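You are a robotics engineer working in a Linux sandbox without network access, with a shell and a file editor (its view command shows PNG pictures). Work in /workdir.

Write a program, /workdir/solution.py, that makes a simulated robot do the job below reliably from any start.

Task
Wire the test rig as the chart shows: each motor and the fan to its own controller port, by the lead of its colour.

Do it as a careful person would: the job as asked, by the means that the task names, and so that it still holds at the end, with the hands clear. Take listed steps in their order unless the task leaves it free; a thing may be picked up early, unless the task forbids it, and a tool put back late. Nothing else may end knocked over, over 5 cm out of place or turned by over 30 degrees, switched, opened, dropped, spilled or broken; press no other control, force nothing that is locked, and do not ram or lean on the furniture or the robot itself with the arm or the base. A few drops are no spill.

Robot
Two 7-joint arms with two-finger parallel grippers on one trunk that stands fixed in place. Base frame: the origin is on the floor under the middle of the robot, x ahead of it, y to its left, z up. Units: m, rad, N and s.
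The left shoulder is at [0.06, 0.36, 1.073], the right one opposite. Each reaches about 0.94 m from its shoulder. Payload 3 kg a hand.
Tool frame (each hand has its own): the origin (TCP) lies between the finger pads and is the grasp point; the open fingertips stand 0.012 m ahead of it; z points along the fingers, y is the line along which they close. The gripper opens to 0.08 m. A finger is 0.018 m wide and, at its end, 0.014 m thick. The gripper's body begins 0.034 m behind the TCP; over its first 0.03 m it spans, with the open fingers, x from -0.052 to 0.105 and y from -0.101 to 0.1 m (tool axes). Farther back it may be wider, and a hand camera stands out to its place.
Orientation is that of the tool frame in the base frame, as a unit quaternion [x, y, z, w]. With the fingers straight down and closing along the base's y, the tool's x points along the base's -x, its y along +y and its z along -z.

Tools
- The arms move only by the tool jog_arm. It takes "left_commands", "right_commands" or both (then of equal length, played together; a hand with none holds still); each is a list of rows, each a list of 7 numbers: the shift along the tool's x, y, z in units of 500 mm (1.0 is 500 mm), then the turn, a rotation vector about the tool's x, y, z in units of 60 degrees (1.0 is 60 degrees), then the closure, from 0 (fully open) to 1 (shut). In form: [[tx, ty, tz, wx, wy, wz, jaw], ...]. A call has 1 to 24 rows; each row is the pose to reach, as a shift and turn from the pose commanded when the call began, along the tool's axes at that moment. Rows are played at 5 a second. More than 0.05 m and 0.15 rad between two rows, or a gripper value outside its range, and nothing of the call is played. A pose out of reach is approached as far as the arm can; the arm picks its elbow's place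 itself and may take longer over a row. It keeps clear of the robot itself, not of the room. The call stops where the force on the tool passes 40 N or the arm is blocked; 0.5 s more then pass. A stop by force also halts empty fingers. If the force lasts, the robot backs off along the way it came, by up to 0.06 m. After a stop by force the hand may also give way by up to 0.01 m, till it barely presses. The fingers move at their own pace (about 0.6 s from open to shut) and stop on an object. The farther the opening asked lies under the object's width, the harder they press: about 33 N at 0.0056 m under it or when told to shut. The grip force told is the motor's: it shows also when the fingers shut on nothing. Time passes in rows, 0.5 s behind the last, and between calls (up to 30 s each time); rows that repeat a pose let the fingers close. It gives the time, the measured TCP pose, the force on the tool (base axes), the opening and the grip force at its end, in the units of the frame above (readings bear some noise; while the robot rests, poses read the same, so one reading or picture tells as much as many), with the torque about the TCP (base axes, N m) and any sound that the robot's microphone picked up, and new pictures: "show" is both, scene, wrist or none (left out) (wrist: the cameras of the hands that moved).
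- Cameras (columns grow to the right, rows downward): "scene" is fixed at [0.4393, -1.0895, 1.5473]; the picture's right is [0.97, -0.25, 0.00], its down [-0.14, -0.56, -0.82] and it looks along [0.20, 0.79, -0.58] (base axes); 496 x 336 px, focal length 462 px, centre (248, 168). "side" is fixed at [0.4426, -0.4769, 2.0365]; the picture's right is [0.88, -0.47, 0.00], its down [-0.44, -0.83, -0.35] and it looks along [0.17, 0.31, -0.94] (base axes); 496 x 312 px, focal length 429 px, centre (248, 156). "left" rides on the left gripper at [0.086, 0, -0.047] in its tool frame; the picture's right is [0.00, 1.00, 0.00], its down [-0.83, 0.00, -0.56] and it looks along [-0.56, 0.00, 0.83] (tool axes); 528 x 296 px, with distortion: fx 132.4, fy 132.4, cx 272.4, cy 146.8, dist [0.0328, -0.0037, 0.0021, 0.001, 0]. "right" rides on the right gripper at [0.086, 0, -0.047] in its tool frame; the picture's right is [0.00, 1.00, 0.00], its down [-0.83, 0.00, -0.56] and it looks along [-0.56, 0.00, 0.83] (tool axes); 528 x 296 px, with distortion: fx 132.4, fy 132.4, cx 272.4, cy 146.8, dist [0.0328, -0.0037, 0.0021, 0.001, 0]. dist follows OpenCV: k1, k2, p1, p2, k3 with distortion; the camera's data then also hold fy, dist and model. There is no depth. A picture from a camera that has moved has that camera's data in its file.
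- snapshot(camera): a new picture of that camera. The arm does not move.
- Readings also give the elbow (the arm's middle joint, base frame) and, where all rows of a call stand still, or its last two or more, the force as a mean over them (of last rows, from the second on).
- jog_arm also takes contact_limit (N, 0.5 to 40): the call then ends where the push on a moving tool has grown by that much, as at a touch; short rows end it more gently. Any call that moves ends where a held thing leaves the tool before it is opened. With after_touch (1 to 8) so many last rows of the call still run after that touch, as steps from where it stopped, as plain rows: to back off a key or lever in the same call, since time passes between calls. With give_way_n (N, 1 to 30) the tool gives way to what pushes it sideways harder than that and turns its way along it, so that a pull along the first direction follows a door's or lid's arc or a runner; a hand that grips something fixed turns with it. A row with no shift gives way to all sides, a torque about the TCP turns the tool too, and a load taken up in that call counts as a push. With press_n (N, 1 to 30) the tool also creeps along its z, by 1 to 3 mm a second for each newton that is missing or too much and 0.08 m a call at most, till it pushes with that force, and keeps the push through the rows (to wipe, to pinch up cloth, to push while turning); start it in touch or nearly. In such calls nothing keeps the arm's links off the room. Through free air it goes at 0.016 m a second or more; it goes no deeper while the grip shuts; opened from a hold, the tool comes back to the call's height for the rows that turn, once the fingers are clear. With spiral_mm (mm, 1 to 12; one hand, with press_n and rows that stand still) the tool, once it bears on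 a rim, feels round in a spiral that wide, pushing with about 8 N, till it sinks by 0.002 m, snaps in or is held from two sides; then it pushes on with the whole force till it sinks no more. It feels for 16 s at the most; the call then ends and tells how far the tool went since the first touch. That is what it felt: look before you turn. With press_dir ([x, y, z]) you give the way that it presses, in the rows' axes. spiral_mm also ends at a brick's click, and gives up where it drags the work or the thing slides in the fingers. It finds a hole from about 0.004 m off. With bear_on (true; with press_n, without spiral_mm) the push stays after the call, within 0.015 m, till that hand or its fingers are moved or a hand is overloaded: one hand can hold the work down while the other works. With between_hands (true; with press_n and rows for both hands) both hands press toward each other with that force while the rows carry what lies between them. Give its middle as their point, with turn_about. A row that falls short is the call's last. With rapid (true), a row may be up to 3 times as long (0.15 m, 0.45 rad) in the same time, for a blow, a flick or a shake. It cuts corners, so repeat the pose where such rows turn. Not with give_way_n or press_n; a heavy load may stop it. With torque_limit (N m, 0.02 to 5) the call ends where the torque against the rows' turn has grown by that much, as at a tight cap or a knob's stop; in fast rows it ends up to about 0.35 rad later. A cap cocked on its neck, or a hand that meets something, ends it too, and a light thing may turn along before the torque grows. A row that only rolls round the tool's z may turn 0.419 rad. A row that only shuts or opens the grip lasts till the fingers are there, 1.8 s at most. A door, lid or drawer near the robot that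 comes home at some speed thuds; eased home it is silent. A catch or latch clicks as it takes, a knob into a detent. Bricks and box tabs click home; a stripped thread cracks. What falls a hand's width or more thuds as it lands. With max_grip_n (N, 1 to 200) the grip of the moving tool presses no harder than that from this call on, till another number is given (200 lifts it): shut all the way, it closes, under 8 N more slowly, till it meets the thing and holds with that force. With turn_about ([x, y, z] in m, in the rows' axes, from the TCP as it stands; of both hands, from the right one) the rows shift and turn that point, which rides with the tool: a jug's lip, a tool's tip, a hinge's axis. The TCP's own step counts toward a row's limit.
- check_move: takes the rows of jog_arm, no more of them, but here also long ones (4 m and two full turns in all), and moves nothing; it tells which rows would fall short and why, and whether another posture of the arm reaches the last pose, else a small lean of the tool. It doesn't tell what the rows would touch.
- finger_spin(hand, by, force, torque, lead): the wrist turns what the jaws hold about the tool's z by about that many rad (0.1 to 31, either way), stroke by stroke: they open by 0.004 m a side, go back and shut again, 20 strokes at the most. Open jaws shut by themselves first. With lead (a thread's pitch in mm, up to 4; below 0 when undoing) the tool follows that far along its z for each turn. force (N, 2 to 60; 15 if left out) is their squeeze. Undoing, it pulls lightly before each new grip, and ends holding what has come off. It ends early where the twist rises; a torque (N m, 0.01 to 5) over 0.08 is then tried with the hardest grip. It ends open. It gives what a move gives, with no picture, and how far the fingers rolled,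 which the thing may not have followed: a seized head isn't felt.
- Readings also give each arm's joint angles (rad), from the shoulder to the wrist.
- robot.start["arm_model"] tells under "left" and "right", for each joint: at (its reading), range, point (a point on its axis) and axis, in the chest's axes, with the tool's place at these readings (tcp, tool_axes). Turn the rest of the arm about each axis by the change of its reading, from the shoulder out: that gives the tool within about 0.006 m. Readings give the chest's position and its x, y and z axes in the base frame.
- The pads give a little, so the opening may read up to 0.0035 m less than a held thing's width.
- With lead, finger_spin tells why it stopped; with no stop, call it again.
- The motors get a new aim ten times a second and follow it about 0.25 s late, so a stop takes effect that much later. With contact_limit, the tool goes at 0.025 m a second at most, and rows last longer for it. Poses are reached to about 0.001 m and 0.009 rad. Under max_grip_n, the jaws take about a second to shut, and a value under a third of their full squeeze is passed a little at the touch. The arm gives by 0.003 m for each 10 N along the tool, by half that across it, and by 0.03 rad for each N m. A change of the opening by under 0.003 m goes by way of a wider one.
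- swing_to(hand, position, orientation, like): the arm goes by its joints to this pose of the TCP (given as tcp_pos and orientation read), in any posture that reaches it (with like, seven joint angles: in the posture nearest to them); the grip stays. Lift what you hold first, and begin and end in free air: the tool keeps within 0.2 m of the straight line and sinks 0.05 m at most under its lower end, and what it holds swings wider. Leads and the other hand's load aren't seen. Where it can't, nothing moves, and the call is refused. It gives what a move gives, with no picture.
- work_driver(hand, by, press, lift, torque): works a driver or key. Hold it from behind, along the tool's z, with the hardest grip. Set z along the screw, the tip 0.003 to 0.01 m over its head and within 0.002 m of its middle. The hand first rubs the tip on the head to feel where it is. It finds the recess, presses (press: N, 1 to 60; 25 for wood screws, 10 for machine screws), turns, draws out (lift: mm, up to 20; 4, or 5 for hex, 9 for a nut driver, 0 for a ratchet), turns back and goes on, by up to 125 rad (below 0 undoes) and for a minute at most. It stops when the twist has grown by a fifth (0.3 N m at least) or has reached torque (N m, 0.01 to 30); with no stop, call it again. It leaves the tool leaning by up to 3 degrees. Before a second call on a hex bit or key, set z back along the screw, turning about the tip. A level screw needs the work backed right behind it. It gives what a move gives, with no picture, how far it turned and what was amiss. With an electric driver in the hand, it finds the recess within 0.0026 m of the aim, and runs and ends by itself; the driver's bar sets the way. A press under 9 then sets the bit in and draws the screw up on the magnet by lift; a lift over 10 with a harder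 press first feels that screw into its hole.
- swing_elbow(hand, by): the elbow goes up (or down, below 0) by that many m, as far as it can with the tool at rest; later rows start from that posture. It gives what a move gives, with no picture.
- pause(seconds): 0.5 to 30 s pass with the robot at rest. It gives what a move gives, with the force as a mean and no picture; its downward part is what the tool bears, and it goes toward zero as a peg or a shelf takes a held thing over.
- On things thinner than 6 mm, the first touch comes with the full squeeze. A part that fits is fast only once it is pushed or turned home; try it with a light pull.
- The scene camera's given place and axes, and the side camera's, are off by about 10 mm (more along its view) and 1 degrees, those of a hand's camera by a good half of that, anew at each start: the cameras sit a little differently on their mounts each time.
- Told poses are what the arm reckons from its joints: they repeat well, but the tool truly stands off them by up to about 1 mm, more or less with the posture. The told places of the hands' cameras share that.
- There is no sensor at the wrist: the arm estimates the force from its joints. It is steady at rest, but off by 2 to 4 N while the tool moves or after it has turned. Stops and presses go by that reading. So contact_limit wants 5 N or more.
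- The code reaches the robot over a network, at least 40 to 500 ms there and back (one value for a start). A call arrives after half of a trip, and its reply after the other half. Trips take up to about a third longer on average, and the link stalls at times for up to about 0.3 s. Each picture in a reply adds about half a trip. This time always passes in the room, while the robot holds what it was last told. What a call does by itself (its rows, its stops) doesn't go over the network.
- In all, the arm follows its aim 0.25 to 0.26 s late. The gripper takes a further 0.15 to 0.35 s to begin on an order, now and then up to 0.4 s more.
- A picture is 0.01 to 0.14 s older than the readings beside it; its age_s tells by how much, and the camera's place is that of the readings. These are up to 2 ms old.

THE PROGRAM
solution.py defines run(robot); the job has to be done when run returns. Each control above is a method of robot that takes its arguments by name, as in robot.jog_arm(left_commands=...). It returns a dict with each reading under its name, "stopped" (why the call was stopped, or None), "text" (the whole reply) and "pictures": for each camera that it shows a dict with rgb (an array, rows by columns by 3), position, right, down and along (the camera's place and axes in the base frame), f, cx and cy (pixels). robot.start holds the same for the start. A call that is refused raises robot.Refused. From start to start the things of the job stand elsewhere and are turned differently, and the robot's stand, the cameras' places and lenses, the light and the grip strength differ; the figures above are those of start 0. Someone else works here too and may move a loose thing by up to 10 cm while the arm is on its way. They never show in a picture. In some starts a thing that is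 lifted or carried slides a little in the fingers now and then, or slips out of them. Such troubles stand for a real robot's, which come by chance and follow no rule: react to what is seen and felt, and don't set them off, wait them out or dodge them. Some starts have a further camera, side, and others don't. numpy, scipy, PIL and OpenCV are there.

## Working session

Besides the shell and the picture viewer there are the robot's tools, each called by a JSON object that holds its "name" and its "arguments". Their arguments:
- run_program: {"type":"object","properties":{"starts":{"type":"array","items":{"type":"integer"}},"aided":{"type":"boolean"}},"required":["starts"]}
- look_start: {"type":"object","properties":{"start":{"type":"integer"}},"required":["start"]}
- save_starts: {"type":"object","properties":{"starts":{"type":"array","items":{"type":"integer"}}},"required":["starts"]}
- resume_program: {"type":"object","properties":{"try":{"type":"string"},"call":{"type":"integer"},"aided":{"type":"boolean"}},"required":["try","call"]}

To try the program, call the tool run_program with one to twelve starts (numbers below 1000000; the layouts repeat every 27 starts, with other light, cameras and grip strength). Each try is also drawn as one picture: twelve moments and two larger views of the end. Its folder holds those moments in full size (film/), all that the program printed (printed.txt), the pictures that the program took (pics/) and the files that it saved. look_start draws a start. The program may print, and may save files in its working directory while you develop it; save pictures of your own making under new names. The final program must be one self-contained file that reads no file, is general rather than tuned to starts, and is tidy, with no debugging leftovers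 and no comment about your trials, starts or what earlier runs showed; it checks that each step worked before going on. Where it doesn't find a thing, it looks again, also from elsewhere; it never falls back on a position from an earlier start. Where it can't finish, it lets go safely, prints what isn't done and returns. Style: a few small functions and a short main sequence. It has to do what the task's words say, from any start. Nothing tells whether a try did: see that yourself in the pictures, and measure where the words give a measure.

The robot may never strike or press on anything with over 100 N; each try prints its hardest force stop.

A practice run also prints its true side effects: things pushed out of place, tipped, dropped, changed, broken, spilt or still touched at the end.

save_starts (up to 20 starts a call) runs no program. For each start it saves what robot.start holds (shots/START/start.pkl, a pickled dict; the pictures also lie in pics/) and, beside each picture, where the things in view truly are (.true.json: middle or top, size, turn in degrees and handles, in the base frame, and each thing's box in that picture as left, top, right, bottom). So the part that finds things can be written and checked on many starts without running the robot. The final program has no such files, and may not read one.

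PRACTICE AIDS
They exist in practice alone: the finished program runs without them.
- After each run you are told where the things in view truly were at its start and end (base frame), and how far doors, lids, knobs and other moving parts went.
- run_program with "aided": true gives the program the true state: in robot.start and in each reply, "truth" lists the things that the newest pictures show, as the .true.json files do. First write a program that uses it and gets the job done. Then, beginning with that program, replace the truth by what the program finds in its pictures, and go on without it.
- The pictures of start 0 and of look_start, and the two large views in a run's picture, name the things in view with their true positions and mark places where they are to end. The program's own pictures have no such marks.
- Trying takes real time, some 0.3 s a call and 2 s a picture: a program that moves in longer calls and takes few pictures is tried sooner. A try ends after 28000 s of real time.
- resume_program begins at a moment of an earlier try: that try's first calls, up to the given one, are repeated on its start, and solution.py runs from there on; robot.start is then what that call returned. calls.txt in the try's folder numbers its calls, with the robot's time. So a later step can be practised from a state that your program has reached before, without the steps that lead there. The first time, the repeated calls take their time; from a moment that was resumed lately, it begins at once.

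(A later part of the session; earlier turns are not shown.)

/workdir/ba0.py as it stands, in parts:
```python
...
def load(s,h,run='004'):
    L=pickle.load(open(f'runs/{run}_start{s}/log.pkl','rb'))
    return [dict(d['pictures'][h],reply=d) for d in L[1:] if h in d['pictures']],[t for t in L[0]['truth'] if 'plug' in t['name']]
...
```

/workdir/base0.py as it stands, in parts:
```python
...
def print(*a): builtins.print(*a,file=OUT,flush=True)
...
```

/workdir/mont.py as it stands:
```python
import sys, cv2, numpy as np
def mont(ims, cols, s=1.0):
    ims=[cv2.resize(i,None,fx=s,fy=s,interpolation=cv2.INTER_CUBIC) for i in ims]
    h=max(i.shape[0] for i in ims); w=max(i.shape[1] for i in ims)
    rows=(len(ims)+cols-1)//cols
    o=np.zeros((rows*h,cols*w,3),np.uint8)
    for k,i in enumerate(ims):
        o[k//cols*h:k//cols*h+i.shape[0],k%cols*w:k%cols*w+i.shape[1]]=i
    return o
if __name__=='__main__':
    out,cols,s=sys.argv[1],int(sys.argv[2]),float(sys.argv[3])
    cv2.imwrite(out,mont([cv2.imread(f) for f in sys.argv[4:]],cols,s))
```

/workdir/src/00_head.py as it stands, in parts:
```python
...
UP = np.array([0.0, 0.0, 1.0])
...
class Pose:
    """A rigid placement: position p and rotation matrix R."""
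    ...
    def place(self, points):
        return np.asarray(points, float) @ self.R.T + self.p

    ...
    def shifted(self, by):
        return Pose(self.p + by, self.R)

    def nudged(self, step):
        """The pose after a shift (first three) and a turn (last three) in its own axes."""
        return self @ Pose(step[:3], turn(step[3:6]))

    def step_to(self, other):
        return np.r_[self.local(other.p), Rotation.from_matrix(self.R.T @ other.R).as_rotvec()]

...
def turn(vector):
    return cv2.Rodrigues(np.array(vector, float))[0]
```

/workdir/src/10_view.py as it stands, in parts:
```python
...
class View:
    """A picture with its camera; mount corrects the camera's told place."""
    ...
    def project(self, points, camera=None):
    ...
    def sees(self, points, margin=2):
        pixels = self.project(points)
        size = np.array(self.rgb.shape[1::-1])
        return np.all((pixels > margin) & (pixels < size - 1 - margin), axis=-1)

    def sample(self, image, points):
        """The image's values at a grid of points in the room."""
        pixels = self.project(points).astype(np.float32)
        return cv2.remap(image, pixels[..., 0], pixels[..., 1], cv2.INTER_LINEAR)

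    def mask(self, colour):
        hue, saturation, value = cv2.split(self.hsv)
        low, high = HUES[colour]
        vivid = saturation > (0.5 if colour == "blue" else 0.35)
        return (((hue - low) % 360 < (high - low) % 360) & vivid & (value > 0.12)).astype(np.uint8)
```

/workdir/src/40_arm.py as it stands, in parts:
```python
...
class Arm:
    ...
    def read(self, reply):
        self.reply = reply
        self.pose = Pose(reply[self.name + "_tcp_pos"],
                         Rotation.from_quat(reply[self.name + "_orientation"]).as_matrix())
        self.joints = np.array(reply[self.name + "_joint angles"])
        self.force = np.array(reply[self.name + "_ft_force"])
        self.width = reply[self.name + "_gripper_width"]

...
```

```bash
cd /workdir; cat > src/30_plug.py <<'E'
# ---------------------------------------------------------------- plugs

def block(back, front, back_section, front_section):
    """The six faces (corners anticlockwise from outside) of a block that runs along x."""
    corners = np.array([[x, y * width / 2, z * height / 2]
                        for x, (width, height) in ((back, back_section), (front, front_section))
                        for y in (-1, 1) for z in (-1, 1)])
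    return corners[[[0, 1, 3, 2], [4, 6, 7, 5], [0, 4, 5, 1], [2, 3, 7, 6], [0, 2, 6, 4], [1, 5, 7, 3]]]


def lattice(xs, ys, zs):
    return np.stack(np.meshgrid(xs, ys, zs, indexing="ij"), -1).reshape(-1, 3)


# A plug's frame: the middle of its coloured body, x towards the metal tip, y across its width.
BODY = block(-0.0125, 0.0125, (PLUG_WIDTH, PLUG_HEIGHT), (PLUG_WIDTH, PLUG_HEIGHT))
TIP = block(0.0125, PLUG_NOSE, (0.012, 0.0055), (0.012, 0.0055))
BOOT = block(-PLUG_NOSE, -0.0125, (0.005, 0.003), (0.008, 0.005))
CORD = block(-0.03, -PLUG_NOSE, (0.0036, 0.002), (0.0036, 0.002))


def face_cover(view, plug, faces, pixels, blur):
    """How much of each pixel each face of a block covers."""
    corners = view.project(plug.place(faces))
    edges = np.roll(corners, -1, 1) - corners
    facing = edges[:, 0, 0] * edges[:, 1, 1] < edges[:, 0, 1] * edges[:, 1, 0]
    inward = edges[facing][..., ::-1] * [1, -1] / np.linalg.norm(edges[facing], axis=2, keepdims=True)
    depth = inward @ pixels.T - (inward * corners[facing]).sum(2, keepdims=True)
    inside = 0.5 * np.tanh((depth * (0.85 / blur)).astype(np.float32))
    cover = np.zeros((len(faces), len(pixels)), np.float32)
    cover[facing] = np.maximum(inside[:, 0] + inside[:, 2], 0) * np.maximum(inside[:, 1] + inside[:, 3], 0)
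    return cover


def plug_cover(view, plug, pixels, blur):
    """Cover of the pixels by the body's faces, the tip's faces, the boot and the cord."""
    body, tip, boot, cord = (face_cover(view, plug, part, pixels, blur) for part in (BODY, TIP, BOOT, CORD))
    for part, faces, end in ((tip, TIP, 1), (boot, BOOT, 0)):
        sharp_body, sharp_part = (face_cover(view, plug, f, pixels, 0.25).sum(0) for f in (BODY, faces))
    return body, tip, boot, cord
E
cat > src/30_plug.py <<'E'
# ---------------------------------------------------------------- plugs

def block(back, front, back_section, front_section):
    """The six faces (corners anticlockwise from outside) of a block that runs along x."""
    corners = np.array([[x, y * width / 2, z * height / 2]
                        for x, (width, height) in ((back, back_section), (front, front_section))
                        for y in (-1, 1) for z in (-1, 1)])
    return corners[[[0, 1, 3, 2], [4, 6, 7, 5], [0, 4, 5, 1], [2, 3, 7, 6], [0, 2, 6, 4], [1, 5, 7, 3]]]


def lattice(xs, ys, zs):
    return np.stack(np.meshgrid(xs, ys, zs, indexing="ij"), -1).reshape(-1, 3)


# A plug's frame: the middle of its coloured body, x towards the metal tip, y across its width.
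BODY = block(-0.0125, 0.0125, (PLUG_WIDTH, PLUG_HEIGHT), (PLUG_WIDTH, PLUG_HEIGHT))
TIP = block(0.0125, PLUG_NOSE, (0.012, 0.0055), (0.012, 0.0055))
BOOT = block(-PLUG_NOSE, -0.0125, (0.005, 0.003), (0.008, 0.005))
FACES = np.concatenate([BODY, TIP, BOOT])


class Patch:
    """The part of a view around a plug, to be compared with drawings of that plug."""

    def __init__(self, view, plug, blur):
        self.view, self.blur = view, blur
        outline = view.project(plug.place(FACES)).reshape(-1, 2)
        low, high = (outline.min(0) - 8).astype(int), (outline.max(0) + 9).astype(int)
        grid = np.dstack(np.meshgrid(*map(np.arange, low, high))).astype(np.float32)
        self.shape, self.pixels = grid.shape[:2], grid.reshape(-1, 2).T
        rgb = cv2.remap(view.rgb, grid, None, cv2.INTER_NEAREST, borderMode=cv2.BORDER_REPLICATE)
        rgb = rgb - 0.5 * rgb.mean(2, keepdims=True)
        cover = self.cover(plug)
        self.core = cover[:, :12].sum(1) > 0.02
        outside = (cover.sum(1) < 0.02).reshape(*self.shape, 1).astype(np.float32)
        spread = sum(weight * cv2.GaussianBlur(np.dstack([rgb * outside, outside]), (0, 0), sigma)
                     for weight, sigma in ((1, 1.2), (1e-3, 5)))
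        self.ground = (spread[..., :3] / (spread[..., 3:] + 1e-9)).reshape(-1, 3)[self.core]
        self.seen = cv2.GaussianBlur(rgb, (0, 0), blur).reshape(-1, 3)[self.core]

    def cover(self, plug):
        """How much of each pixel each face of the plug covers."""
        corners = self.view.project(plug.place(FACES))
        edges = np.roll(corners, -1, 1) - corners
        facing = edges[:, 0, 0] * edges[:, 1, 1] < edges[:, 0, 1] * edges[:, 1, 0]
        inward = edges[facing][..., ::-1] * [1, -1] / np.linalg.norm(edges[facing], axis=2, keepdims=True)
        inside = np.clip(inward @ self.pixels - (inward * corners[facing]).sum(2, keepdims=True), -0.5, 0.5)
        cover = np.zeros((len(FACES), self.pixels.shape[1]), np.float32)
        cover[facing] = np.maximum(inside[:, :2] + inside[:, 2:], 0).prod(1)
        body, tip, boot = cover[:6], cover[6:12], cover[12:]
        for part, in_front in ((tip, facing[1]), (boot, facing[0])):
            near, far = (part, body) if in_front else (body, part)
            far *= np.clip((1 - near.sum(0)) / (far.sum(0) + 1e-6), 0, 1)
        image = cv2.GaussianBlur(cover.T.reshape(*self.shape, -1), (0, 0), np.hypot(self.blur, 0.55))
        return image.reshape(-1, len(FACES))

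    def misfit(self, plug):
        """The picture less a drawing of the plug in the colours that suit it best."""
        cover = self.cover(plug)[self.core].astype(float)
        rest = self.seen - (1 - cover.sum(1, keepdims=True)) * self.ground
        alike = np.kron(np.eye(3), np.eye(6) - 0.99 / 6)
        colours = np.linalg.solve(cover.T @ cover + 0.3 * alike, cover.T @ rest)
        return rest - cover @ colours


def fit_plug(views, guess, expected, spread):
    """The plug's pose that best explains the views, held near the expected one, and its misfit."""
    plug = guess
    for blur in (1.6, 1.6, 1.2, 1.2, 0.8, 0.8, 0.6, 0.6, 0.6):
        rows, errors = [np.diag(1 / spread)], [expected.step_to(plug) / spread]
        misfits = []
        for view in views:
            patch = Patch(view, plug, blur)
            misfit = patch.misfit(plug)
            size = np.linalg.norm(misfit, axis=1, keepdims=True)
            weight = 1 / (PIXEL_NOISE * np.sqrt(1 + (size / 0.05) ** 2))
            probes = np.diag([0.0003] * 3 + [0.02] * 3)
            slope = np.array([((patch.misfit(plug.nudged(probe)) - misfit) * weight).ravel() / probe.sum()
                              for probe in probes]).T
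            rows.append(slope)
            errors.append((misfit * weight).ravel())
            misfits.append(np.sqrt((size ** 2).sum() / ((patch.seen - patch.ground) ** 2).sum()))
        step = -np.linalg.lstsq(np.concatenate(rows), np.concatenate(errors), rcond=None)[0]
        plug = plug.nudged(1.3 * step / max(1, abs(step / ([0.004] * 3 + [0.15] * 3)).max()))
    return plug, max(misfits)


def plug_candidates(view, colour, height):
    """Places at this height where the picture shows a patch of the colour thicker than a cord."""
    cell = 0.0015
    xs, ys = np.arange(0.42, 0.9, cell), view.camera.p[1] + np.arange(-0.5, 0.5, cell)
    grid = lattice(xs, ys, [height]).reshape(len(xs), len(ys), 3)
    plan = (view.sample(view.mask(colour) * np.float32(1), grid) > 0.5).astype(np.uint8)
    thick = cv2.morphologyEx(plan, cv2.MORPH_OPEN, cv2.getStructuringElement(cv2.MORPH_ELLIPSE, (7, 7)))
    bulk = cv2.GaussianBlur(thick * np.float32(1), (0, 0), 5)
    peaks = (bulk == cv2.dilate(bulk, np.ones((13, 13)))) & (bulk > 0.35) & (bulk < 0.995)
    return [grid[tuple(np.rint(c[::-1]).astype(int))]
            for c in cv2.connectedComponentsWithStats(peaks.astype(np.uint8))[3][1:]]


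def rough_plug(view, colour, place):
    """The flat-lying pose near a place that has colour on the body, a bright tip and a dark boot."""
    tint = cv2.GaussianBlur(view.mask(colour) * np.float32(1), (0, 0), 0.6)
    probes = [(tint, 1.0, lattice([-0.0105, -0.005, 0, 0.005, 0.0105], [-0.006, 0, 0.006], [0, 0.005])),
              (tint, -1.0, lattice([-0.01, -0.005, 0, 0.005, 0.01], [-0.012, 0.012], [0.002])),
              (view.rgb.min(2), 1.5, lattice([0.0165, 0.019], [-0.004, 0, 0.004], [0.003])),
              (view.rgb.max(2), -0.7, lattice([-0.016, -0.019], [-0.001, 0.001], [0.002]))]
    shifts = place + lattice(*[np.arange(-0.0045, 0.005, 0.0015)] * 2, [0])
    turns = np.array([turn(yaw * UP) for yaw in np.arange(0, 2 * np.pi, 0.13)])
    score = 0
    for image, weight, points in probes:
        grid = (points @ turns.transpose(0, 2, 1))[:, None] + shifts[None, :, None]
        score = score + weight * view.sample(image, grid.reshape(-1, len(points), 3)).mean(1)
    best_turn, best_shift = divmod(score.argmax(), len(shifts))
    return Pose(shifts[best_shift], turns[best_turn]), score.max()


E
sed -i 's/^TILT = .*/PLUG_WIDTH, PLUG_HEIGHT = 0.016, 0.013\nPLUG_NOSE = 0.0205                  # from the middle of a plug to the end of its metal tip\n&\nPIXEL_NOISE = 0.08/' src/00_head.py
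cat > lib.py <<'E'
import pickle,time,sys,glob,numpy as np
from mont import mont
DBG={}
def note(*a): print(*a)
for f in sorted(glob.glob('src/*.py')):exec(open(f).read())
np.set_printoptions(precision=2,suppress=True,linewidth=220)
def tpose(t): return Pose(t['centre'],turn(np.radians(t.get('yaw',0)+90)*UP)@turn([0,np.radians(t.get('tilt',90)-90),0]))
def u(x): return np.r_[x[:3]*1e3,np.degrees(x[3:])]
E
cat > t_plug1.py <<'E'
exec(open('lib.py').read())
CAL=pickle.load(open('cal.pkl','rb'))
E1=[];E2=[];E3=[];R=[];t0=time.time()
for s in (0,8,10,13):
  L=pickle.load(open(f'runs/004_start{s}/log.pkl','rb'))
  for t in L[0]['truth']:
    if 'plug' not in t['name'] or t['centre'][2]>.7465:continue
    T=tpose(t);T.p[2]=.7464;c=t['name'].split()[0]
    for h in ('left','right'):
      V=[View(d['pictures'][h],CAL[s,h][0]) for d in L[3:] if h in d['pictures']]
      V=[v for v in V if v.project(T.p)[1]<180 and v.sees(T.p,25) and np.linalg.norm((v.camera.p-T.p)[:2])<.11 and v.camera.p[2]<.95]
      if len(V)<2:continue
      V.sort(key=lambda v:np.linalg.norm(v.camera.p-T.p))
      v=V[0];p=min(plug_candidates(v,c,.7465),key=lambda p:np.linalg.norm(p-T.p));g,sc=rough_plug(v,c,p)
      a,m1=fit_plug([v],g,g,np.array([.01,.01,.0002,.01,.01,.5]))
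      b,m2=fit_plug([v],g.shifted((v.camera.p-g.p)*.04).nudged([0,0,0,0,.1,0]),g,np.array([.01,.01,.01,.3,.3,.5]))
      w=max(V[1:3],key=lambda w:np.linalg.norm(w.camera.p-v.camera.p))
      d,m3=fit_plug([v,w],g.nudged([0,0,.002,.1,.1,0]),g,np.array([.01,.01,.01,.3,.3,.5]))
      R.append(u(T.step_to(g)));E1.append(u(T.step_to(a)));E2.append(u(T.step_to(b)));E3.append(u(T.step_to(d)))
      print(s,h[0],c[0],'%.2f %.2f %.2f %.2f'%(sc,m1,m2,m3),E1[-1][[0,1,5]],E2[-1][2:5],E3[-1])
for E in (R,E1,E2,E3):print(np.mean(E,0),np.std(E,0))
print((time.time()-t0)/len(R))
E
python t_plug1.py
```

```text
0 l b 2.03 0.19 0.17 0.16 [-0.11  0.47 -0.22] [-1.65 -7.23 -8.42] [ 0.13  1.89 -1.6  15.86 -6.17 -1.21]
0 l y 2.07 0.09 0.14 0.10 [-0.15  0.61 -0.37] [7.4  4.36 5.38] [-0.23  0.74  0.77  1.5  -0.35 -0.21]
0 r y 2.21 0.07 0.07 0.08 [ 0.54  0.61 -0.23] [-0.75 -2.14 -1.47] [ 0.    1.   -1.72  0.67 -0.49 -0.34]
8 l y 2.18 0.10 0.09 0.13 [ 0.31 -0.89  0.55] [-1.13 -6.17  0.44] [ 0.31 -0.88 -0.23 -3.31  1.06  0.86]
8 l y 2.18 0.08 0.08 0.08 [-0.52 -0.52  0.3 ] [ 0.17  4.47 -0.75] [-0.4  -0.68 -1.63  1.04 -1.31  0.65]
8 r y 2.22 0.09 0.08 0.09 [-1.01 -0.19  1.31] [-5.42  1.64 -1.69] [-0.72  0.18 -1.04 -0.55  0.64  1.13]
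8 r g 2.33 0.19 0.19 0.18 [-0.29  0.23  0.21] [-0.5   2.65  4.25] [-0.16  1.02 -0.83  8.58  1.19 -0.36]
8 r g 2.24 0.16 0.15 0.20 [ 0.08  1.03 -1.49] [-2.82 -4.42 -0.75] [ 0.01  0.95 -0.48 -1.04  2.77 -0.72]
8 r o 2.30 0.16 0.14 0.16 [ 0.02  1.03 -1.  ] [-0.26  3.33 -8.79] [-0.57  0.82 -0.75  2.32 -2.17 -0.12]
8 r o 2.07 0.12 0.11 0.11 [-0.58  0.7   0.4 ] [-0.62  5.59  3.28] [-0.68  0.77 -0.92  2.46  1.04 -0.21]
10 l r 2.09 0.11 0.08 0.11 [-0.01  0.1   0.12] [-9.45 -3.15 -6.99] [ 1.05  0.6  -2.71 -1.16 -1.24  0.27]
10 l b 2.21 0.18 0.16 0.17 [0.44 0.09 0.91] [  0.68   4.05 -10.55] [ 0.39  0.21 -1.12  4.81 -0.62  0.26]
10 l b 2.18 0.16 0.14 0.15 [0.35 0.31 0.28] [ -0.97  12.79 -10.58] [ 0.53  0.48 -1.93  1.01 -2.94 -0.42]
10 l y 2.10 0.09 0.09 0.10 [-0.55 -0.38 -0.35] [ 0.3   5.36 -2.74] [-0.54  0.15 -0.45  6.77 -1.8  -0.51]
10 r y 2.15 0.10 0.09 0.10 [ 0.79 -2.3  -0.39] [-4.77  1.44  1.37] [ 0.9  -1.03 -2.02  0.17  0.64 -0.03]
10 r y 2.24 0.11 0.09 0.13 [ 1.07 -1.   -0.29] [-1.57  9.85  0.11] [ 1.64 -0.8  -2.17  3.74  0.07 -0.58]
10 l g 2.01 0.13 0.18 0.15 [-0.06  0.44 -0.31] [ 4.67  3.44 -8.34] [-0.21  1.13  1.11  2.26 -1.04  0.1 ]
10 r g 2.43 0.16 0.14 0.19 [ 1.24 -1.42 -1.44] [-3.49 -1.53  5.72] [ 1.45 -1.07 -1.82 -0.79  1.14  0.14]
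10 r g 2.34 0.13 0.11 0.20 [ 1.62 -0.81  0.27] [-2.34  2.23 -6.08] [ 1.42 -1.16 -2.12  0.95  2.02 -0.59]
13 l b 2.19 0.15 0.14 0.19 [-0.31 -0.08  0.13] [-2.75 -2.06 -2.69] [-0.11  1.08 -1.51 10.09  0.24 -0.24]
13 l b 1.84 0.15 0.14 0.16 [-0.69 99.52  0.41] [-2.73  1.5  -0.68] [-0.56 99.84 -0.7   0.26 -0.93 -0.3 ]
13 l y 2.39 0.12 0.12 0.11 [-0.21  0.9  -0.14] [0.01 1.82 1.94] [-0.04  0.04 -1.67  0.77 -1.11  0.47]
13 r y 2.42 0.10 0.09 0.09 [ 0.9  -0.62 -0.57] [-1.88 -1.01  0.02] [ 0.41 -0.2  -1.63 -0.54 -0.1  -0.39]
13 r y 2.36 0.16 0.15 0.16 [1.58 0.18 0.3 ] [-2.03  2.69 -3.9 ] [ 1.76  1.    0.45  7.62 -3.18 -0.65]
13 r g 2.25 0.15 0.17 0.15 [ 1.25 -0.25  0.93] [ 3.74  4.15 -6.53] [ 0.9  -1.04 -1.47  0.34 -0.18  0.51]
[-0.01  3.66  0.1   0.    0.    0.97] [ 0.96 19.14  0.    0.    0.    2.97]
[ 0.23  3.91 -0.04  0.11 -0.06 -0.03] [ 0.72 19.53  0.17  0.52  0.39  0.66]
[ 0.47  4.91 -1.13  1.75 -2.34  0.11] [ 1.1  19.79  3.21  4.48  4.76  1.66]
[ 0.27  4.2  -1.13  2.55 -0.51 -0.1 ] [ 0.74 19.54  0.92  4.21  1.82  0.53]
0.3131755065917969
```

```bash
cd /workdir && ls && for f in src/*.py; do echo "=== $f"; cat $f; done
```

```text
X.pkl
ba0.py
ba1.py
base0.py
boot.pkl
cal.pkl
dbg.py
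exp1.py
kin.py
lib.py
mont.py
pics
runs
shots
solution.py
src
start0
t_kin.py
t_plug0.py
t_plug1.py
t_reach.py
t_rig.py
t_rig2.py
v
=== src/00_head.py
"""Wire the test rig: each lead goes from the device to the controller port of its colour."""
import cv2
import numpy as np
from scipy.optimize import least_squares
from scipy.spatial.transform import Rotation

# Hue ranges (degrees) of the leads and of the labels over their sockets.
HUES = {"red": (340, 9), "blue": (216, 250), "yellow": (36, 66),
        "green": (105, 170), "orange": (10, 33)}

BENCH_Z = 0.74                      # nominal height of the bench top; the survey refines it
SOCKET_RISE = 0.030                 # middle of a socket over the bench
LABEL_RISE = 0.022                  # middle of a label over its socket
SOCKET_SIZE = (0.013, 0.007)
LABEL_SIZE = (0.026, 0.014)
PLUG_WIDTH, PLUG_HEIGHT = 0.016, 0.013
PLUG_NOSE = 0.0205                  # from the middle of a plug to the end of its metal tip
TILT = np.radians(25)               # lean of the hand over a plug that it holds
PIXEL_NOISE = 0.08
POSE_NOISE = np.array([0.0002] * 3 + [0.0006] * 3)
UP = np.array([0.0, 0.0, 1.0])


class Trouble(Exception):
    """A step did not work."""


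# ---------------------------------------------------------------- geometry

class Pose:
    """A rigid placement: position p and rotation matrix R."""

    def __init__(self, p=(0, 0, 0), R=None):
        self.p = np.array(p, float)
        self.R = np.eye(3) if R is None else np.array(R, float)

    def __matmul__(self, other):
        return Pose(self.place(other.p), self.R @ other.R)

    def place(self, points):
        return np.asarray(points, float) @ self.R.T + self.p

    def local(self, points):
        return (np.asarray(points, float) - self.p) @ self.R

    def inverse(self):
        return Pose(-self.p @ self.R, self.R.T)

    def shifted(self, by):
        return Pose(self.p + by, self.R)

    def nudged(self, step):
        """The pose after a shift (first three) and a turn (last three) in its own axes."""
        return self @ Pose(step[:3], turn(step[3:6]))

    def step_to(self, other):
        return np.r_[self.local(other.p), Rotation.from_matrix(self.R.T @ other.R).as_rotvec()]

    @property
    def yaw(self):
        return np.arctan2(self.R[1, 0], self.R[0, 0])


def turn(vector):
    return cv2.Rodrigues(np.array(vector, float))[0]


=== src/10_view.py
# ---------------------------------------------------------------- pictures

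class View:
    """A picture with its camera; mount corrects the camera's told place."""

    def __init__(self, picture, mount=np.zeros(6)):
        self.rgb = picture["rgb"].astype(np.float32) / 255
        axes = np.array([picture["right"], picture["down"], picture["along"]]).T
        self.told = Pose(picture["position"], Rotation.from_matrix(axes).as_matrix())
        self.camera = self.told.nudged(mount)
        self.focal = np.array([picture["f"], picture.get("fy", picture["f"])])
        self.centre = np.array([picture["cx"], picture["cy"]]) - 0.5
        self.dist = np.array(picture.get("dist", np.zeros(5)), float)
        self.hsv = cv2.cvtColor(cv2.GaussianBlur(self.rgb, (0, 0), 0.6), cv2.COLOR_RGB2HSV)

    def project(self, points, camera=None):
        q = (camera or self.camera).local(points)
        depth = np.maximum(q[..., 2], 1e-3)
        x, y = q[..., 0] / depth, q[..., 1] / depth
        k1, k2, p1, p2, k3 = self.dist
        r = np.minimum(x * x + y * y, 6)
        gain = 1 + r * (k1 + r * (k2 + r * k3))
        bent = [x * gain + 2 * p1 * x * y + p2 * (r + 2 * x * x),
                y * gain + 2 * p2 * x * y + p1 * (r + 2 * y * y)]
        return np.stack(bent, -1) * self.focal + self.centre

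    def rays(self, pixels):
        scaled = (np.reshape(pixels, (-1, 1, 2)) - self.centre) / self.focal
        flat = cv2.undistortPoints(scaled, np.eye(3), self.dist).reshape(-1, 2)
        return np.c_[flat, np.ones(len(flat))] @ self.camera.R.T

    def at_height(self, pixels, z):
        rays = self.rays(pixels)
        return self.camera.p + rays * ((z - self.camera.p[2]) / np.minimum(rays[:, 2:], -1e-3))

    def sees(self, points, margin=2):
        pixels = self.project(points)
        size = np.array(self.rgb.shape[1::-1])
        return np.all((pixels > margin) & (pixels < size - 1 - margin), axis=-1)

    def sample(self, image, points):
        """The image's values at a grid of points in the room."""
        pixels = self.project(points).astype(np.float32)
        return cv2.remap(image, pixels[..., 0], pixels[..., 1], cv2.INTER_LINEAR)

    def mask(self, colour):
        hue, saturation, value = cv2.split(self.hsv)
        low, high = HUES[colour]
        vivid = saturation > (0.5 if colour == "blue" else 0.35)
        return (((hue - low) % 360 < (high - low) % 360) & vivid & (value > 0.12)).astype(np.uint8)


=== src/20_rig.py
# ---------------------------------------------------------------- the rig

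def label_sightings(view):
    """Colour and rough place of each label-sized patch of colour on a light grey ground."""
    grey = (view.hsv[..., 1] < 0.25) & (view.hsv[..., 2] > 0.2)
    for colour in HUES:
        solid = cv2.morphologyEx(view.mask(colour), cv2.MORPH_CLOSE, np.ones((3, 9), np.uint8))
        for outline in cv2.findContours(solid, cv2.RETR_EXTERNAL, cv2.CHAIN_APPROX_NONE)[0]:
            rim = view.at_height(outline, BENCH_Z + SOCKET_RISE + LABEL_RISE)
            if len(outline) < 20 or not 0.018 < np.ptp(rim[:, 1]) < 0.06:
                continue
            patch = cv2.drawContours(np.zeros_like(solid), [outline], 0, 1, -1)
            ring = cv2.dilate(patch, None, iterations=3) > cv2.dilate(patch, None, iterations=1)
            if grey[ring].mean() > 0.7:
                yield colour, rim.mean(0)


def rough_rig(views):
    """The frame of the row of sockets (x into them) and each one's colour and place along it."""
    seen = [sighting for view in views for sighting in label_sightings(view)]
    if len(seen) < 8:
        raise Trouble("the rig's labels are not in view")
    colours, points = np.array([c for c, _ in seen]), np.array([p for _, p in seen])
    frames = [Pose(p - LABEL_RISE * UP, turn(yaw * UP))
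              for p in points for yaw in np.arange(-0.4, 0.41, 0.02)]
    frame = max(frames, key=lambda f: np.exp(-(f.local(points)[:, 0] / 0.008) ** 2).sum())
    depth, along = frame.local(points).T[:2]
    sockets = []
    for colour in HUES:
        places = along[(colours == colour) & (abs(depth) < 0.012)]
        for _ in range(2):
            if len(places):
                near = max((abs(places - y) < 0.04 for y in places), key=np.sum)
                sockets.append((colour, np.median(places[near])))
                places = places[abs(places - sockets[-1][1]) > 0.06]
    return frame, sockets


def find_rectangle(view, image, frame, middle, size, reach):
    """Pixel of the middle of a bright rectangle on the rig's face, sought within reach of middle."""
    step, border = 0.0005, 0.003
    half = np.array(size) / 2
    across, rise = (np.arange(-n, n + 1) * step for n in np.rint((half + border + reach) / step))
    y, z = np.meshgrid(across, rise)
    grid = frame.place(middle + np.stack([0 * y, y, z], -1))
    cut = round(reach / step)
    inner = np.s_[cut:-cut, cut:-cut]
    if not view.sees(grid[inner]).all():
        return None
    shape = np.clip((half[0] - abs(y)) / 0.002 + 0.5, 0, 1) * np.clip((half[1] - abs(z)) / 0.002 + 0.5, 0, 1)
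    match = cv2.matchTemplate(view.sample(image, grid), shape[inner].astype(np.float32), cv2.TM_CCOEFF_NORMED)
    row, column = np.unravel_index(match.argmax(), match.shape)
    if match.max() < 0.55 or not (0 < row < 2 * cut and 0 < column < 2 * cut):
        return None
    weight = np.maximum(match - (match.max() - 0.08), 0)
    rows, columns = np.indices(match.shape) - cut
    offset = step * np.array([0, (weight * columns).sum(), (weight * rows).sum()]) / weight.sum()
    return view.project(frame.place(middle + offset))


def rig_marks(view, frame, sockets, reach):
    """Rows of (socket number, height over the socket, pixel) for the labels and openings seen."""
    marks = []
    for number, (colour, along) in enumerate(sockets):
        sight = frame.local(view.camera.p) - [0, along, LABEL_RISE]
        if -sight[0] < 0.2 * np.linalg.norm(sight):
            continue
        tint = np.ptp(view.rgb, axis=2) * cv2.dilate(view.mask(colour), None, iterations=2)
        wanted = [(LABEL_RISE, tint, LABEL_SIZE)]
        if reach < 0.006:
            wanted.append((0, -view.rgb.mean(2), SOCKET_SIZE))
        for rise, image, size in wanted:
            pixel = find_rectangle(view, image, frame, np.array([0, along, rise]), size, reach)
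            if pixel is not None:
                marks.append([number, rise, *pixel])
    return np.reshape(marks, (-1, 4))


def damped(error):
    """Errors in units of their spread, flattened so that outliers count for little."""
    return error / (1 + (error / 2) ** 2) ** 0.35


def adjust(views, marks, frame, sockets, mount):
    """Fit the camera's mount, the rig's frame and the sockets' places to the marks of all views."""
    along = np.array([y for _, y in sockets])
    shared = 9 + len(along)

    def unpack(x):
        return x[:6], frame.nudged([x[6], 0, x[7], 0, 0, x[8]]), x[9:shared]

    def misfit(x):
        fit_mount, fit_frame, fit_along = unpack(x)
        parts = [np.r_[fit_mount / [0.005, 0.005, 0.012, 0.012, 0.012, 0.012], (fit_along - along) / 0.05,
                       (fit_frame.p[2] - BENCH_Z - SOCKET_RISE) / 0.001]]
        for view, seen, jitter in zip(views, marks, x[shared:].reshape(-1, 6)):
            points = fit_frame.place(np.c_[0 * seen[:, 0], fit_along[seen[:, 0].astype(int)], seen[:, 1]])
            error = view.project(points, view.told.nudged(fit_mount + jitter)) - seen[:, 2:]
            parts.append(np.r_[jitter / POSE_NOISE, damped(error.ravel() / 0.15)])
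        return parts

    guess = np.r_[mount, 0, 0, 0, along, np.zeros(6 * len(views))]
    row_view = np.concatenate([[k - 1] * len(part) for k, part in enumerate(misfit(guess))])
    column_view = (np.arange(len(guess)) - shared) // 6
    result = least_squares(lambda x: np.concatenate(misfit(x)), guess, x_scale=0.001, max_nfev=20,
                           jac_sparsity=(column_view < 0) | (column_view == row_view[:, None]),
                           tr_options={"atol": 1e-10, "btol": 1e-10, "maxiter": 400})
    mount, frame, along = unpack(result.x)
    return mount, frame, [(colour, y) for (colour, _), y in zip(sockets, along)]


def calibrate(views, frame, sockets):
    """The camera's true mount, the rig's frame, its sockets, and how often each one was seen."""
    mount = np.zeros(6)
    for reach in (0.02, 0.01, 0.004, 0.003):
        marks = [rig_marks(view, frame, sockets, reach) for view in views]
        mount, frame, sockets = adjust(views, marks, frame, sockets, mount)
        for view in views:
            view.camera = view.told.nudged(mount)
    sightings = np.bincount(np.concatenate(marks)[:, 0].astype(int), minlength=len(sockets))
    return mount, frame, sockets, sightings


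=== src/30_plug.py
# ---------------------------------------------------------------- plugs

def block(back, front, back_section, front_section):
    """The six faces (corners anticlockwise from outside) of a block that runs along x."""
    corners = np.array([[x, y * width / 2, z * height / 2]
                        for x, (width, height) in ((back, back_section), (front, front_section))
                        for y in (-1, 1) for z in (-1, 1)])
    return corners[[[0, 1, 3, 2], [4, 6, 7, 5], [0, 4, 5, 1], [2, 3, 7, 6], [0, 2, 6, 4], [1, 5, 7, 3]]]


def lattice(xs, ys, zs):
    return np.stack(np.meshgrid(xs, ys, zs, indexing="ij"), -1).reshape(-1, 3)


# A plug's frame: the middle of its coloured body, x towards the metal tip, y across its width.
BODY = block(-0.0125, 0.0125, (PLUG_WIDTH, PLUG_HEIGHT), (PLUG_WIDTH, PLUG_HEIGHT))
TIP = block(0.0125, PLUG_NOSE, (0.012, 0.0055), (0.012, 0.0055))
BOOT = block(-PLUG_NOSE, -0.0125, (0.005, 0.003), (0.008, 0.005))
FACES = np.concatenate([BODY, TIP, BOOT])


class Patch:
    """The part of a view around a plug, to be compared with drawings of that plug."""

    def __init__(self, view, plug, blur):
        self.view, self.blur = view, blur
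        outline = view.project(plug.place(FACES)).reshape(-1, 2)
        low, high = (outline.min(0) - 8).astype(int), (outline.max(0) + 9).astype(int)
        grid = np.dstack(np.meshgrid(*map(np.arange, low, high))).astype(np.float32)
        self.shape, self.pixels = grid.shape[:2], grid.reshape(-1, 2).T
        rgb = cv2.remap(view.rgb, grid, None, cv2.INTER_NEAREST, borderMode=cv2.BORDER_REPLICATE)
        rgb = rgb - 0.5 * rgb.mean(2, keepdims=True)
        cover = self.cover(plug)
        self.core = cover[:, :12].sum(1) > 0.02
        outside = (cover.sum(1) < 0.02).reshape(*self.shape, 1).astype(np.float32)
        spread = sum(weight * cv2.GaussianBlur(np.dstack([rgb * outside, outside]), (0, 0), sigma)
                     for weight, sigma in ((1, 1.2), (1e-3, 5)))
        self.ground = (spread[..., :3] / (spread[..., 3:] + 1e-9)).reshape(-1, 3)[self.core]
        self.seen = cv2.GaussianBlur(rgb, (0, 0), blur).reshape(-1, 3)[self.core]

    def cover(self, plug):
        """How much of each pixel each face of the plug covers."""
        corners = self.view.project(plug.place(FACES))
        edges = np.roll(corners, -1, 1) - corners
        facing = edges[:, 0, 0] * edges[:, 1, 1] < edges[:, 0, 1] * edges[:, 1, 0]
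        inward = edges[facing][..., ::-1] * [1, -1] / np.linalg.norm(edges[facing], axis=2, keepdims=True)
        inside = np.clip(inward @ self.pixels - (inward * corners[facing]).sum(2, keepdims=True), -0.5, 0.5)
        cover = np.zeros((len(FACES), self.pixels.shape[1]), np.float32)
        cover[facing] = np.maximum(inside[:, :2] + inside[:, 2:], 0).prod(1)
        body, tip, boot = cover[:6], cover[6:12], cover[12:]
        for part, in_front in ((tip, facing[1]), (boot, facing[0])):
            near, far = (part, body) if in_front else (body, part)
            far *= np.clip((1 - near.sum(0)) / (far.sum(0) + 1e-6), 0, 1)
        image = cv2.GaussianBlur(cover.T.reshape(*self.shape, -1), (0, 0), np.hypot(self.blur, 0.55))
        return image.reshape(-1, len(FACES))

    def misfit(self, plug):
        """The picture less a drawing of the plug in the colours that suit it best."""
        cover = self.cover(plug)[self.core].astype(float)
        rest = self.seen - (1 - cover.sum(1, keepdims=True)) * self.ground
        alike = np.kron(np.eye(3), np.eye(6) - 0.99 / 6)
        colours = np.linalg.solve(cover.T @ cover + 0.3 * alike, cover.T @ rest)
        return rest - cover @ colours


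def fit_plug(views, guess, expected, spread):
    """The plug's pose that best explains the views, held near the expected one, and its misfit."""
    plug = guess
    for blur in (1.6, 1.6, 1.2, 1.2, 0.8, 0.8, 0.6, 0.6, 0.6):
        rows, errors = [np.diag(1 / spread)], [expected.step_to(plug) / spread]
        misfits = []
        for view in views:
            patch = Patch(view, plug, blur)
            misfit = patch.misfit(plug)
            size = np.linalg.norm(misfit, axis=1, keepdims=True)
            weight = 1 / (PIXEL_NOISE * np.sqrt(1 + (size / 0.05) ** 2))
            probes = np.diag([0.0003] * 3 + [0.02] * 3)
            slope = np.array([((patch.misfit(plug.nudged(probe)) - misfit) * weight).ravel() / probe.sum()
                              for probe in probes]).T
            rows.append(slope)
            errors.append((misfit * weight).ravel())
            misfits.append(np.sqrt((size ** 2).sum() / ((patch.seen - patch.ground) ** 2).sum()))
        step = -np.linalg.lstsq(np.concatenate(rows), np.concatenate(errors), rcond=None)[0]
        plug = plug.nudged(1.3 * step / max(1, abs(step / ([0.004] * 3 + [0.15] * 3)).max()))
    return plug, max(misfits)


def plug_candidates(view, colour, height):
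    """Places at this height where the picture shows a patch of the colour thicker than a cord."""
    cell = 0.0015
    xs, ys = np.arange(0.42, 0.9, cell), view.camera.p[1] + np.arange(-0.5, 0.5, cell)
    grid = lattice(xs, ys, [height]).reshape(len(xs), len(ys), 3)
    plan = (view.sample(view.mask(colour) * np.float32(1), grid) > 0.5).astype(np.uint8)
    thick = cv2.morphologyEx(plan, cv2.MORPH_OPEN, cv2.getStructuringElement(cv2.MORPH_ELLIPSE, (7, 7)))
    bulk = cv2.GaussianBlur(thick * np.float32(1), (0, 0), 5)
    peaks = (bulk == cv2.dilate(bulk, np.ones((13, 13)))) & (bulk > 0.35) & (bulk < 0.995)
    return [grid[tuple(np.rint(c[::-1]).astype(int))]
            for c in cv2.connectedComponentsWithStats(peaks.astype(np.uint8))[3][1:]]


def rough_plug(view, colour, place):
    """The flat-lying pose near a place that has colour on the body, a bright tip and a dark boot."""
    tint = cv2.GaussianBlur(view.mask(colour) * np.float32(1), (0, 0), 0.6)
    probes = [(tint, 1.0, lattice([-0.0105, -0.005, 0, 0.005, 0.0105], [-0.006, 0, 0.006], [0, 0.005])),
              (tint, -1.0, lattice([-0.01, -0.005, 0, 0.005, 0.01], [-0.012, 0.012], [0.002])),
              (view.rgb.min(2), 1.5, lattice([0.0165, 0.019], [-0.004, 0, 0.004], [0.003])),
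              (view.rgb.max(2), -0.7, lattice([-0.016, -0.019], [-0.001, 0.001], [0.002]))]
    shifts = place + lattice(*[np.arange(-0.0045, 0.005, 0.0015)] * 2, [0])
    turns = np.array([turn(yaw * UP) for yaw in np.arange(0, 2 * np.pi, 0.13)])
    score = 0
    for image, weight, points in probes:
        grid = (points @ turns.transpose(0, 2, 1))[:, None] + shifts[None, :, None]
        score = score + weight * view.sample(image, grid.reshape(-1, len(points), 3)).mean(1)
    best_turn, best_shift = divmod(score.argmax(), len(shifts))
    return Pose(shifts[best_shift], turns[best_turn]), score.max()


=== src/40_arm.py
# ---------------------------------------------------------------- the arms

def hand_pose(p, yaw=0.0, tilt=TILT, roll=0.0):
    """Fingers down and camera in front, leant back by tilt so that the fingers point ahead."""
    return Pose(p, turn(yaw * UP) @ turn([roll, 0, 0]) @ turn([0, -tilt, 0]) @ np.diag([1.0, -1, -1]))


def way_points(start, goal, step=0.04, angle=0.13):
    change = start.step_to(goal)
    count = int(max(np.linalg.norm(change[:3]) / step, np.linalg.norm(change[3:]) / angle)) + 1
    return [start.nudged(change * (k + 1) / count) for k in range(count)]


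class Linkage:
    """An arm's kinematics, to tell beforehand whether it can follow a path."""

    def __init__(self, model, chest):
        self.zero = np.array(model["at"])
        self.low, self.high = np.array(model["range"]).T + [[0.04], [-0.04]]
        self.points = chest.place(model["point"])
        self.axes = np.array(model["axis"]) @ chest.R.T
        self.tool = chest @ Pose(model["tcp"], np.array(model["tool_axes"]).T)

    def forward(self, joints):
        link, points, axes = Pose(), [], []
        for point, axis, angle in zip(self.points, self.axes, joints - self.zero):
            points.append(link.place(point))
            axes.append(link.R @ axis)
            R = turn(axis * angle)
            link = link @ Pose(point - R @ point, R)
        tool = link @ self.tool
        return tool, np.c_[np.cross(axes, tool.p - np.array(points)), axes].T

    def advance(self, joints, pose, easing):
        """The least change of the joints towards a pose; a joint at its limit stays there."""
        tool, jacobian = self.forward(joints)
        error = (tool.step_to(pose).reshape(2, 3) @ tool.R.T).ravel()
        wish, free = -easing * joints[4] * np.eye(7)[4], np.ones(7, bool)
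        while True:
            movable = jacobian * free
            change = wish + movable.T @ np.linalg.solve(movable @ movable.T + 2e-5 * np.eye(6),
                                                        error - jacobian @ wish)
            allowed = np.clip(change, self.low - joints, self.high - joints)
            barred = abs(allowed - change) > 1e-9
            if not barred.any():
                return joints + change, error
            wish, free = np.where(barred, allowed, wish), free & ~barred

    def follow(self, joints, *goals, easing=0.0):
        """Joint angles after straight moves through the goals, or None if the arm falls short.

        With easing the elbow also swings so as to untwist the forearm."""
        joints = np.array(joints)
        for goal in goals:
            for pose in way_points(self.forward(joints)[0], goal) + [goal] * (10 if easing else 3):
                joints, error = self.advance(joints, pose, easing)
            if abs(error[:3]).max() > 0.001 or abs(error[3:]).max() > 0.01 or abs(joints[4]) > 1.45:
                return None
        return joints


class Arm:
    """One arm with its gripper, its camera and what that camera knows of the rig."""

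    def __init__(self, robot, name):
        start = robot.start
        self.robot, self.name = robot, name
        self.side = 1 if name == "left" else -1
        chest = Pose(start["chest position"], np.array(start["chest axes"]).T)
        self.linkage = Linkage(start["arm_model"][name], chest)
        self.mount = np.zeros(6)
        self.read(start)
        self.aim, self.opening = self.pose, self.width

    def read(self, reply):
        self.reply = reply
        self.pose = Pose(reply[self.name + "_tcp_pos"],
                         Rotation.from_quat(reply[self.name + "_orientation"]).as_matrix())
        self.joints = np.array(reply[self.name + "_joint angles"])
        self.force = np.array(reply[self.name + "_ft_force"])
        self.width = reply[self.name + "_gripper_width"]

    def play(self, poses, **options):
        """Run the tool through the poses; False if the robot stopped it on the way."""
        closure = float(np.clip(1 - self.opening / 0.08, 0, 1))
        units = [0.5] * 3 + [np.pi / 3] * 3
        rows = [[*(self.aim.step_to(pose) / units).tolist(), closure] for pose in poses]
        self.read(self.robot.jog_arm(**{self.name + "_commands": rows}, **options))
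        self.aim = self.pose if self.reply["stopped"] or "press_n" in options else poses[-1]
        return not self.reply["stopped"]

    def move(self, *goals, step=0.04, dwell=0, **options):
        poses = []
        for start, goal in zip((self.aim,) + goals, goals):
            poses += way_points(start, goal, step)
        poses += poses[-1:] * dwell
        return all(self.play(poses[k:k + 24], **options) for k in range(0, len(poses), 24))

    def grip(self, opening):
        self.opening = opening
        self.play([self.aim] * 4)

    def swing(self, pose, like):
        self.read(self.robot.swing_to(hand=self.name, position=pose.p.tolist(), like=list(like),
                                      orientation=Rotation.from_matrix(pose.R).as_quat().tolist()))
        self.aim = self.pose

    def look(self):
        return View(self.robot.snapshot(camera=self.name)["pictures"][self.name], self.mount)


=== src/50_survey.py
# ---------------------------------------------------------------- survey

def park_pose(arm):
    return hand_pose([0.58, 0.50 * arm.side, 1.02], 0.2 * arm.side, 0.2)


def turn_camera_forward(arm):
    half_turn = [arm.aim.nudged([0, 0, 0, 0, 0, arm.side * np.pi * k / 9]) for k in range(1, 10)]
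    arm.play(half_turn)
    arm.swing(park_pose(arm), arm.linkage.follow(arm.joints, park_pose(arm), easing=0.3))


def survey(robot, arms):
    """Find the rig, then let each arm measure the sockets and its own camera from close by."""
    views = {arm: [View(robot.start["pictures"][arm.name])] for arm in arms}
    for arm in arms:
        turn_camera_forward(arm)
    for x, y in ((0.62, 0.17), (0.65, 0.25), (0.65, 0.14), (0.58, 0.20)):
        for arm in arms:
            arm.move(hand_pose([x, y * arm.side, 0.89], tilt=0.5), dwell=1)
            views[arm].append(arm.look())
        frame, sockets = rough_rig([view for arm in arms for view in views[arm][1:]])
        if len(sockets) == 2 * len(HUES):
            break
    else:
        raise Trouble("not all the sockets were found")
    sockets.sort(key=lambda socket: -socket[1])
    arms[1].move(park_pose(arms[1]))
    for arm in arms:
        end = sockets[0 if arm.side > 0 else -1][1]
        middle = frame.local([frame.p[0], -0.04 * arm.side, 0])[1]
        for back, share, rise, yaw, tilt in SURVEY_STOPS:
            along = end + share * (middle - end)
            arm.move(frame @ hand_pose([-back, along, rise], yaw * arm.side, tilt), dwell=1)
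            views[arm].append(arm.look())
        arm.move(arm.aim.shifted(0.08 * UP), park_pose(arm))
        arm.mount, arm.rig, arm.sockets, arm.sightings = calibrate(views[arm], frame, sockets)
        note(arm.name, 'mount', arm.mount * 1000, 'rig', arm.rig.p, arm.rig.yaw, arm.sightings, np.array([y for _, y in arm.sockets]))


SURVEY_STOPS = [(0.115, 0.0, 0.02, 0, 0.55), (0.11, 0.33, 0.02, 0, 0.5), (0.115, 0.67, 0.02, 0, 0.6),
                (0.12, 1.0, 0.02, 0, 0.7), (0.10, 0.7, 0.03, 0.7, 0.5), (0.085, 0.3, 0.07, 0.4, 0.25)]
```

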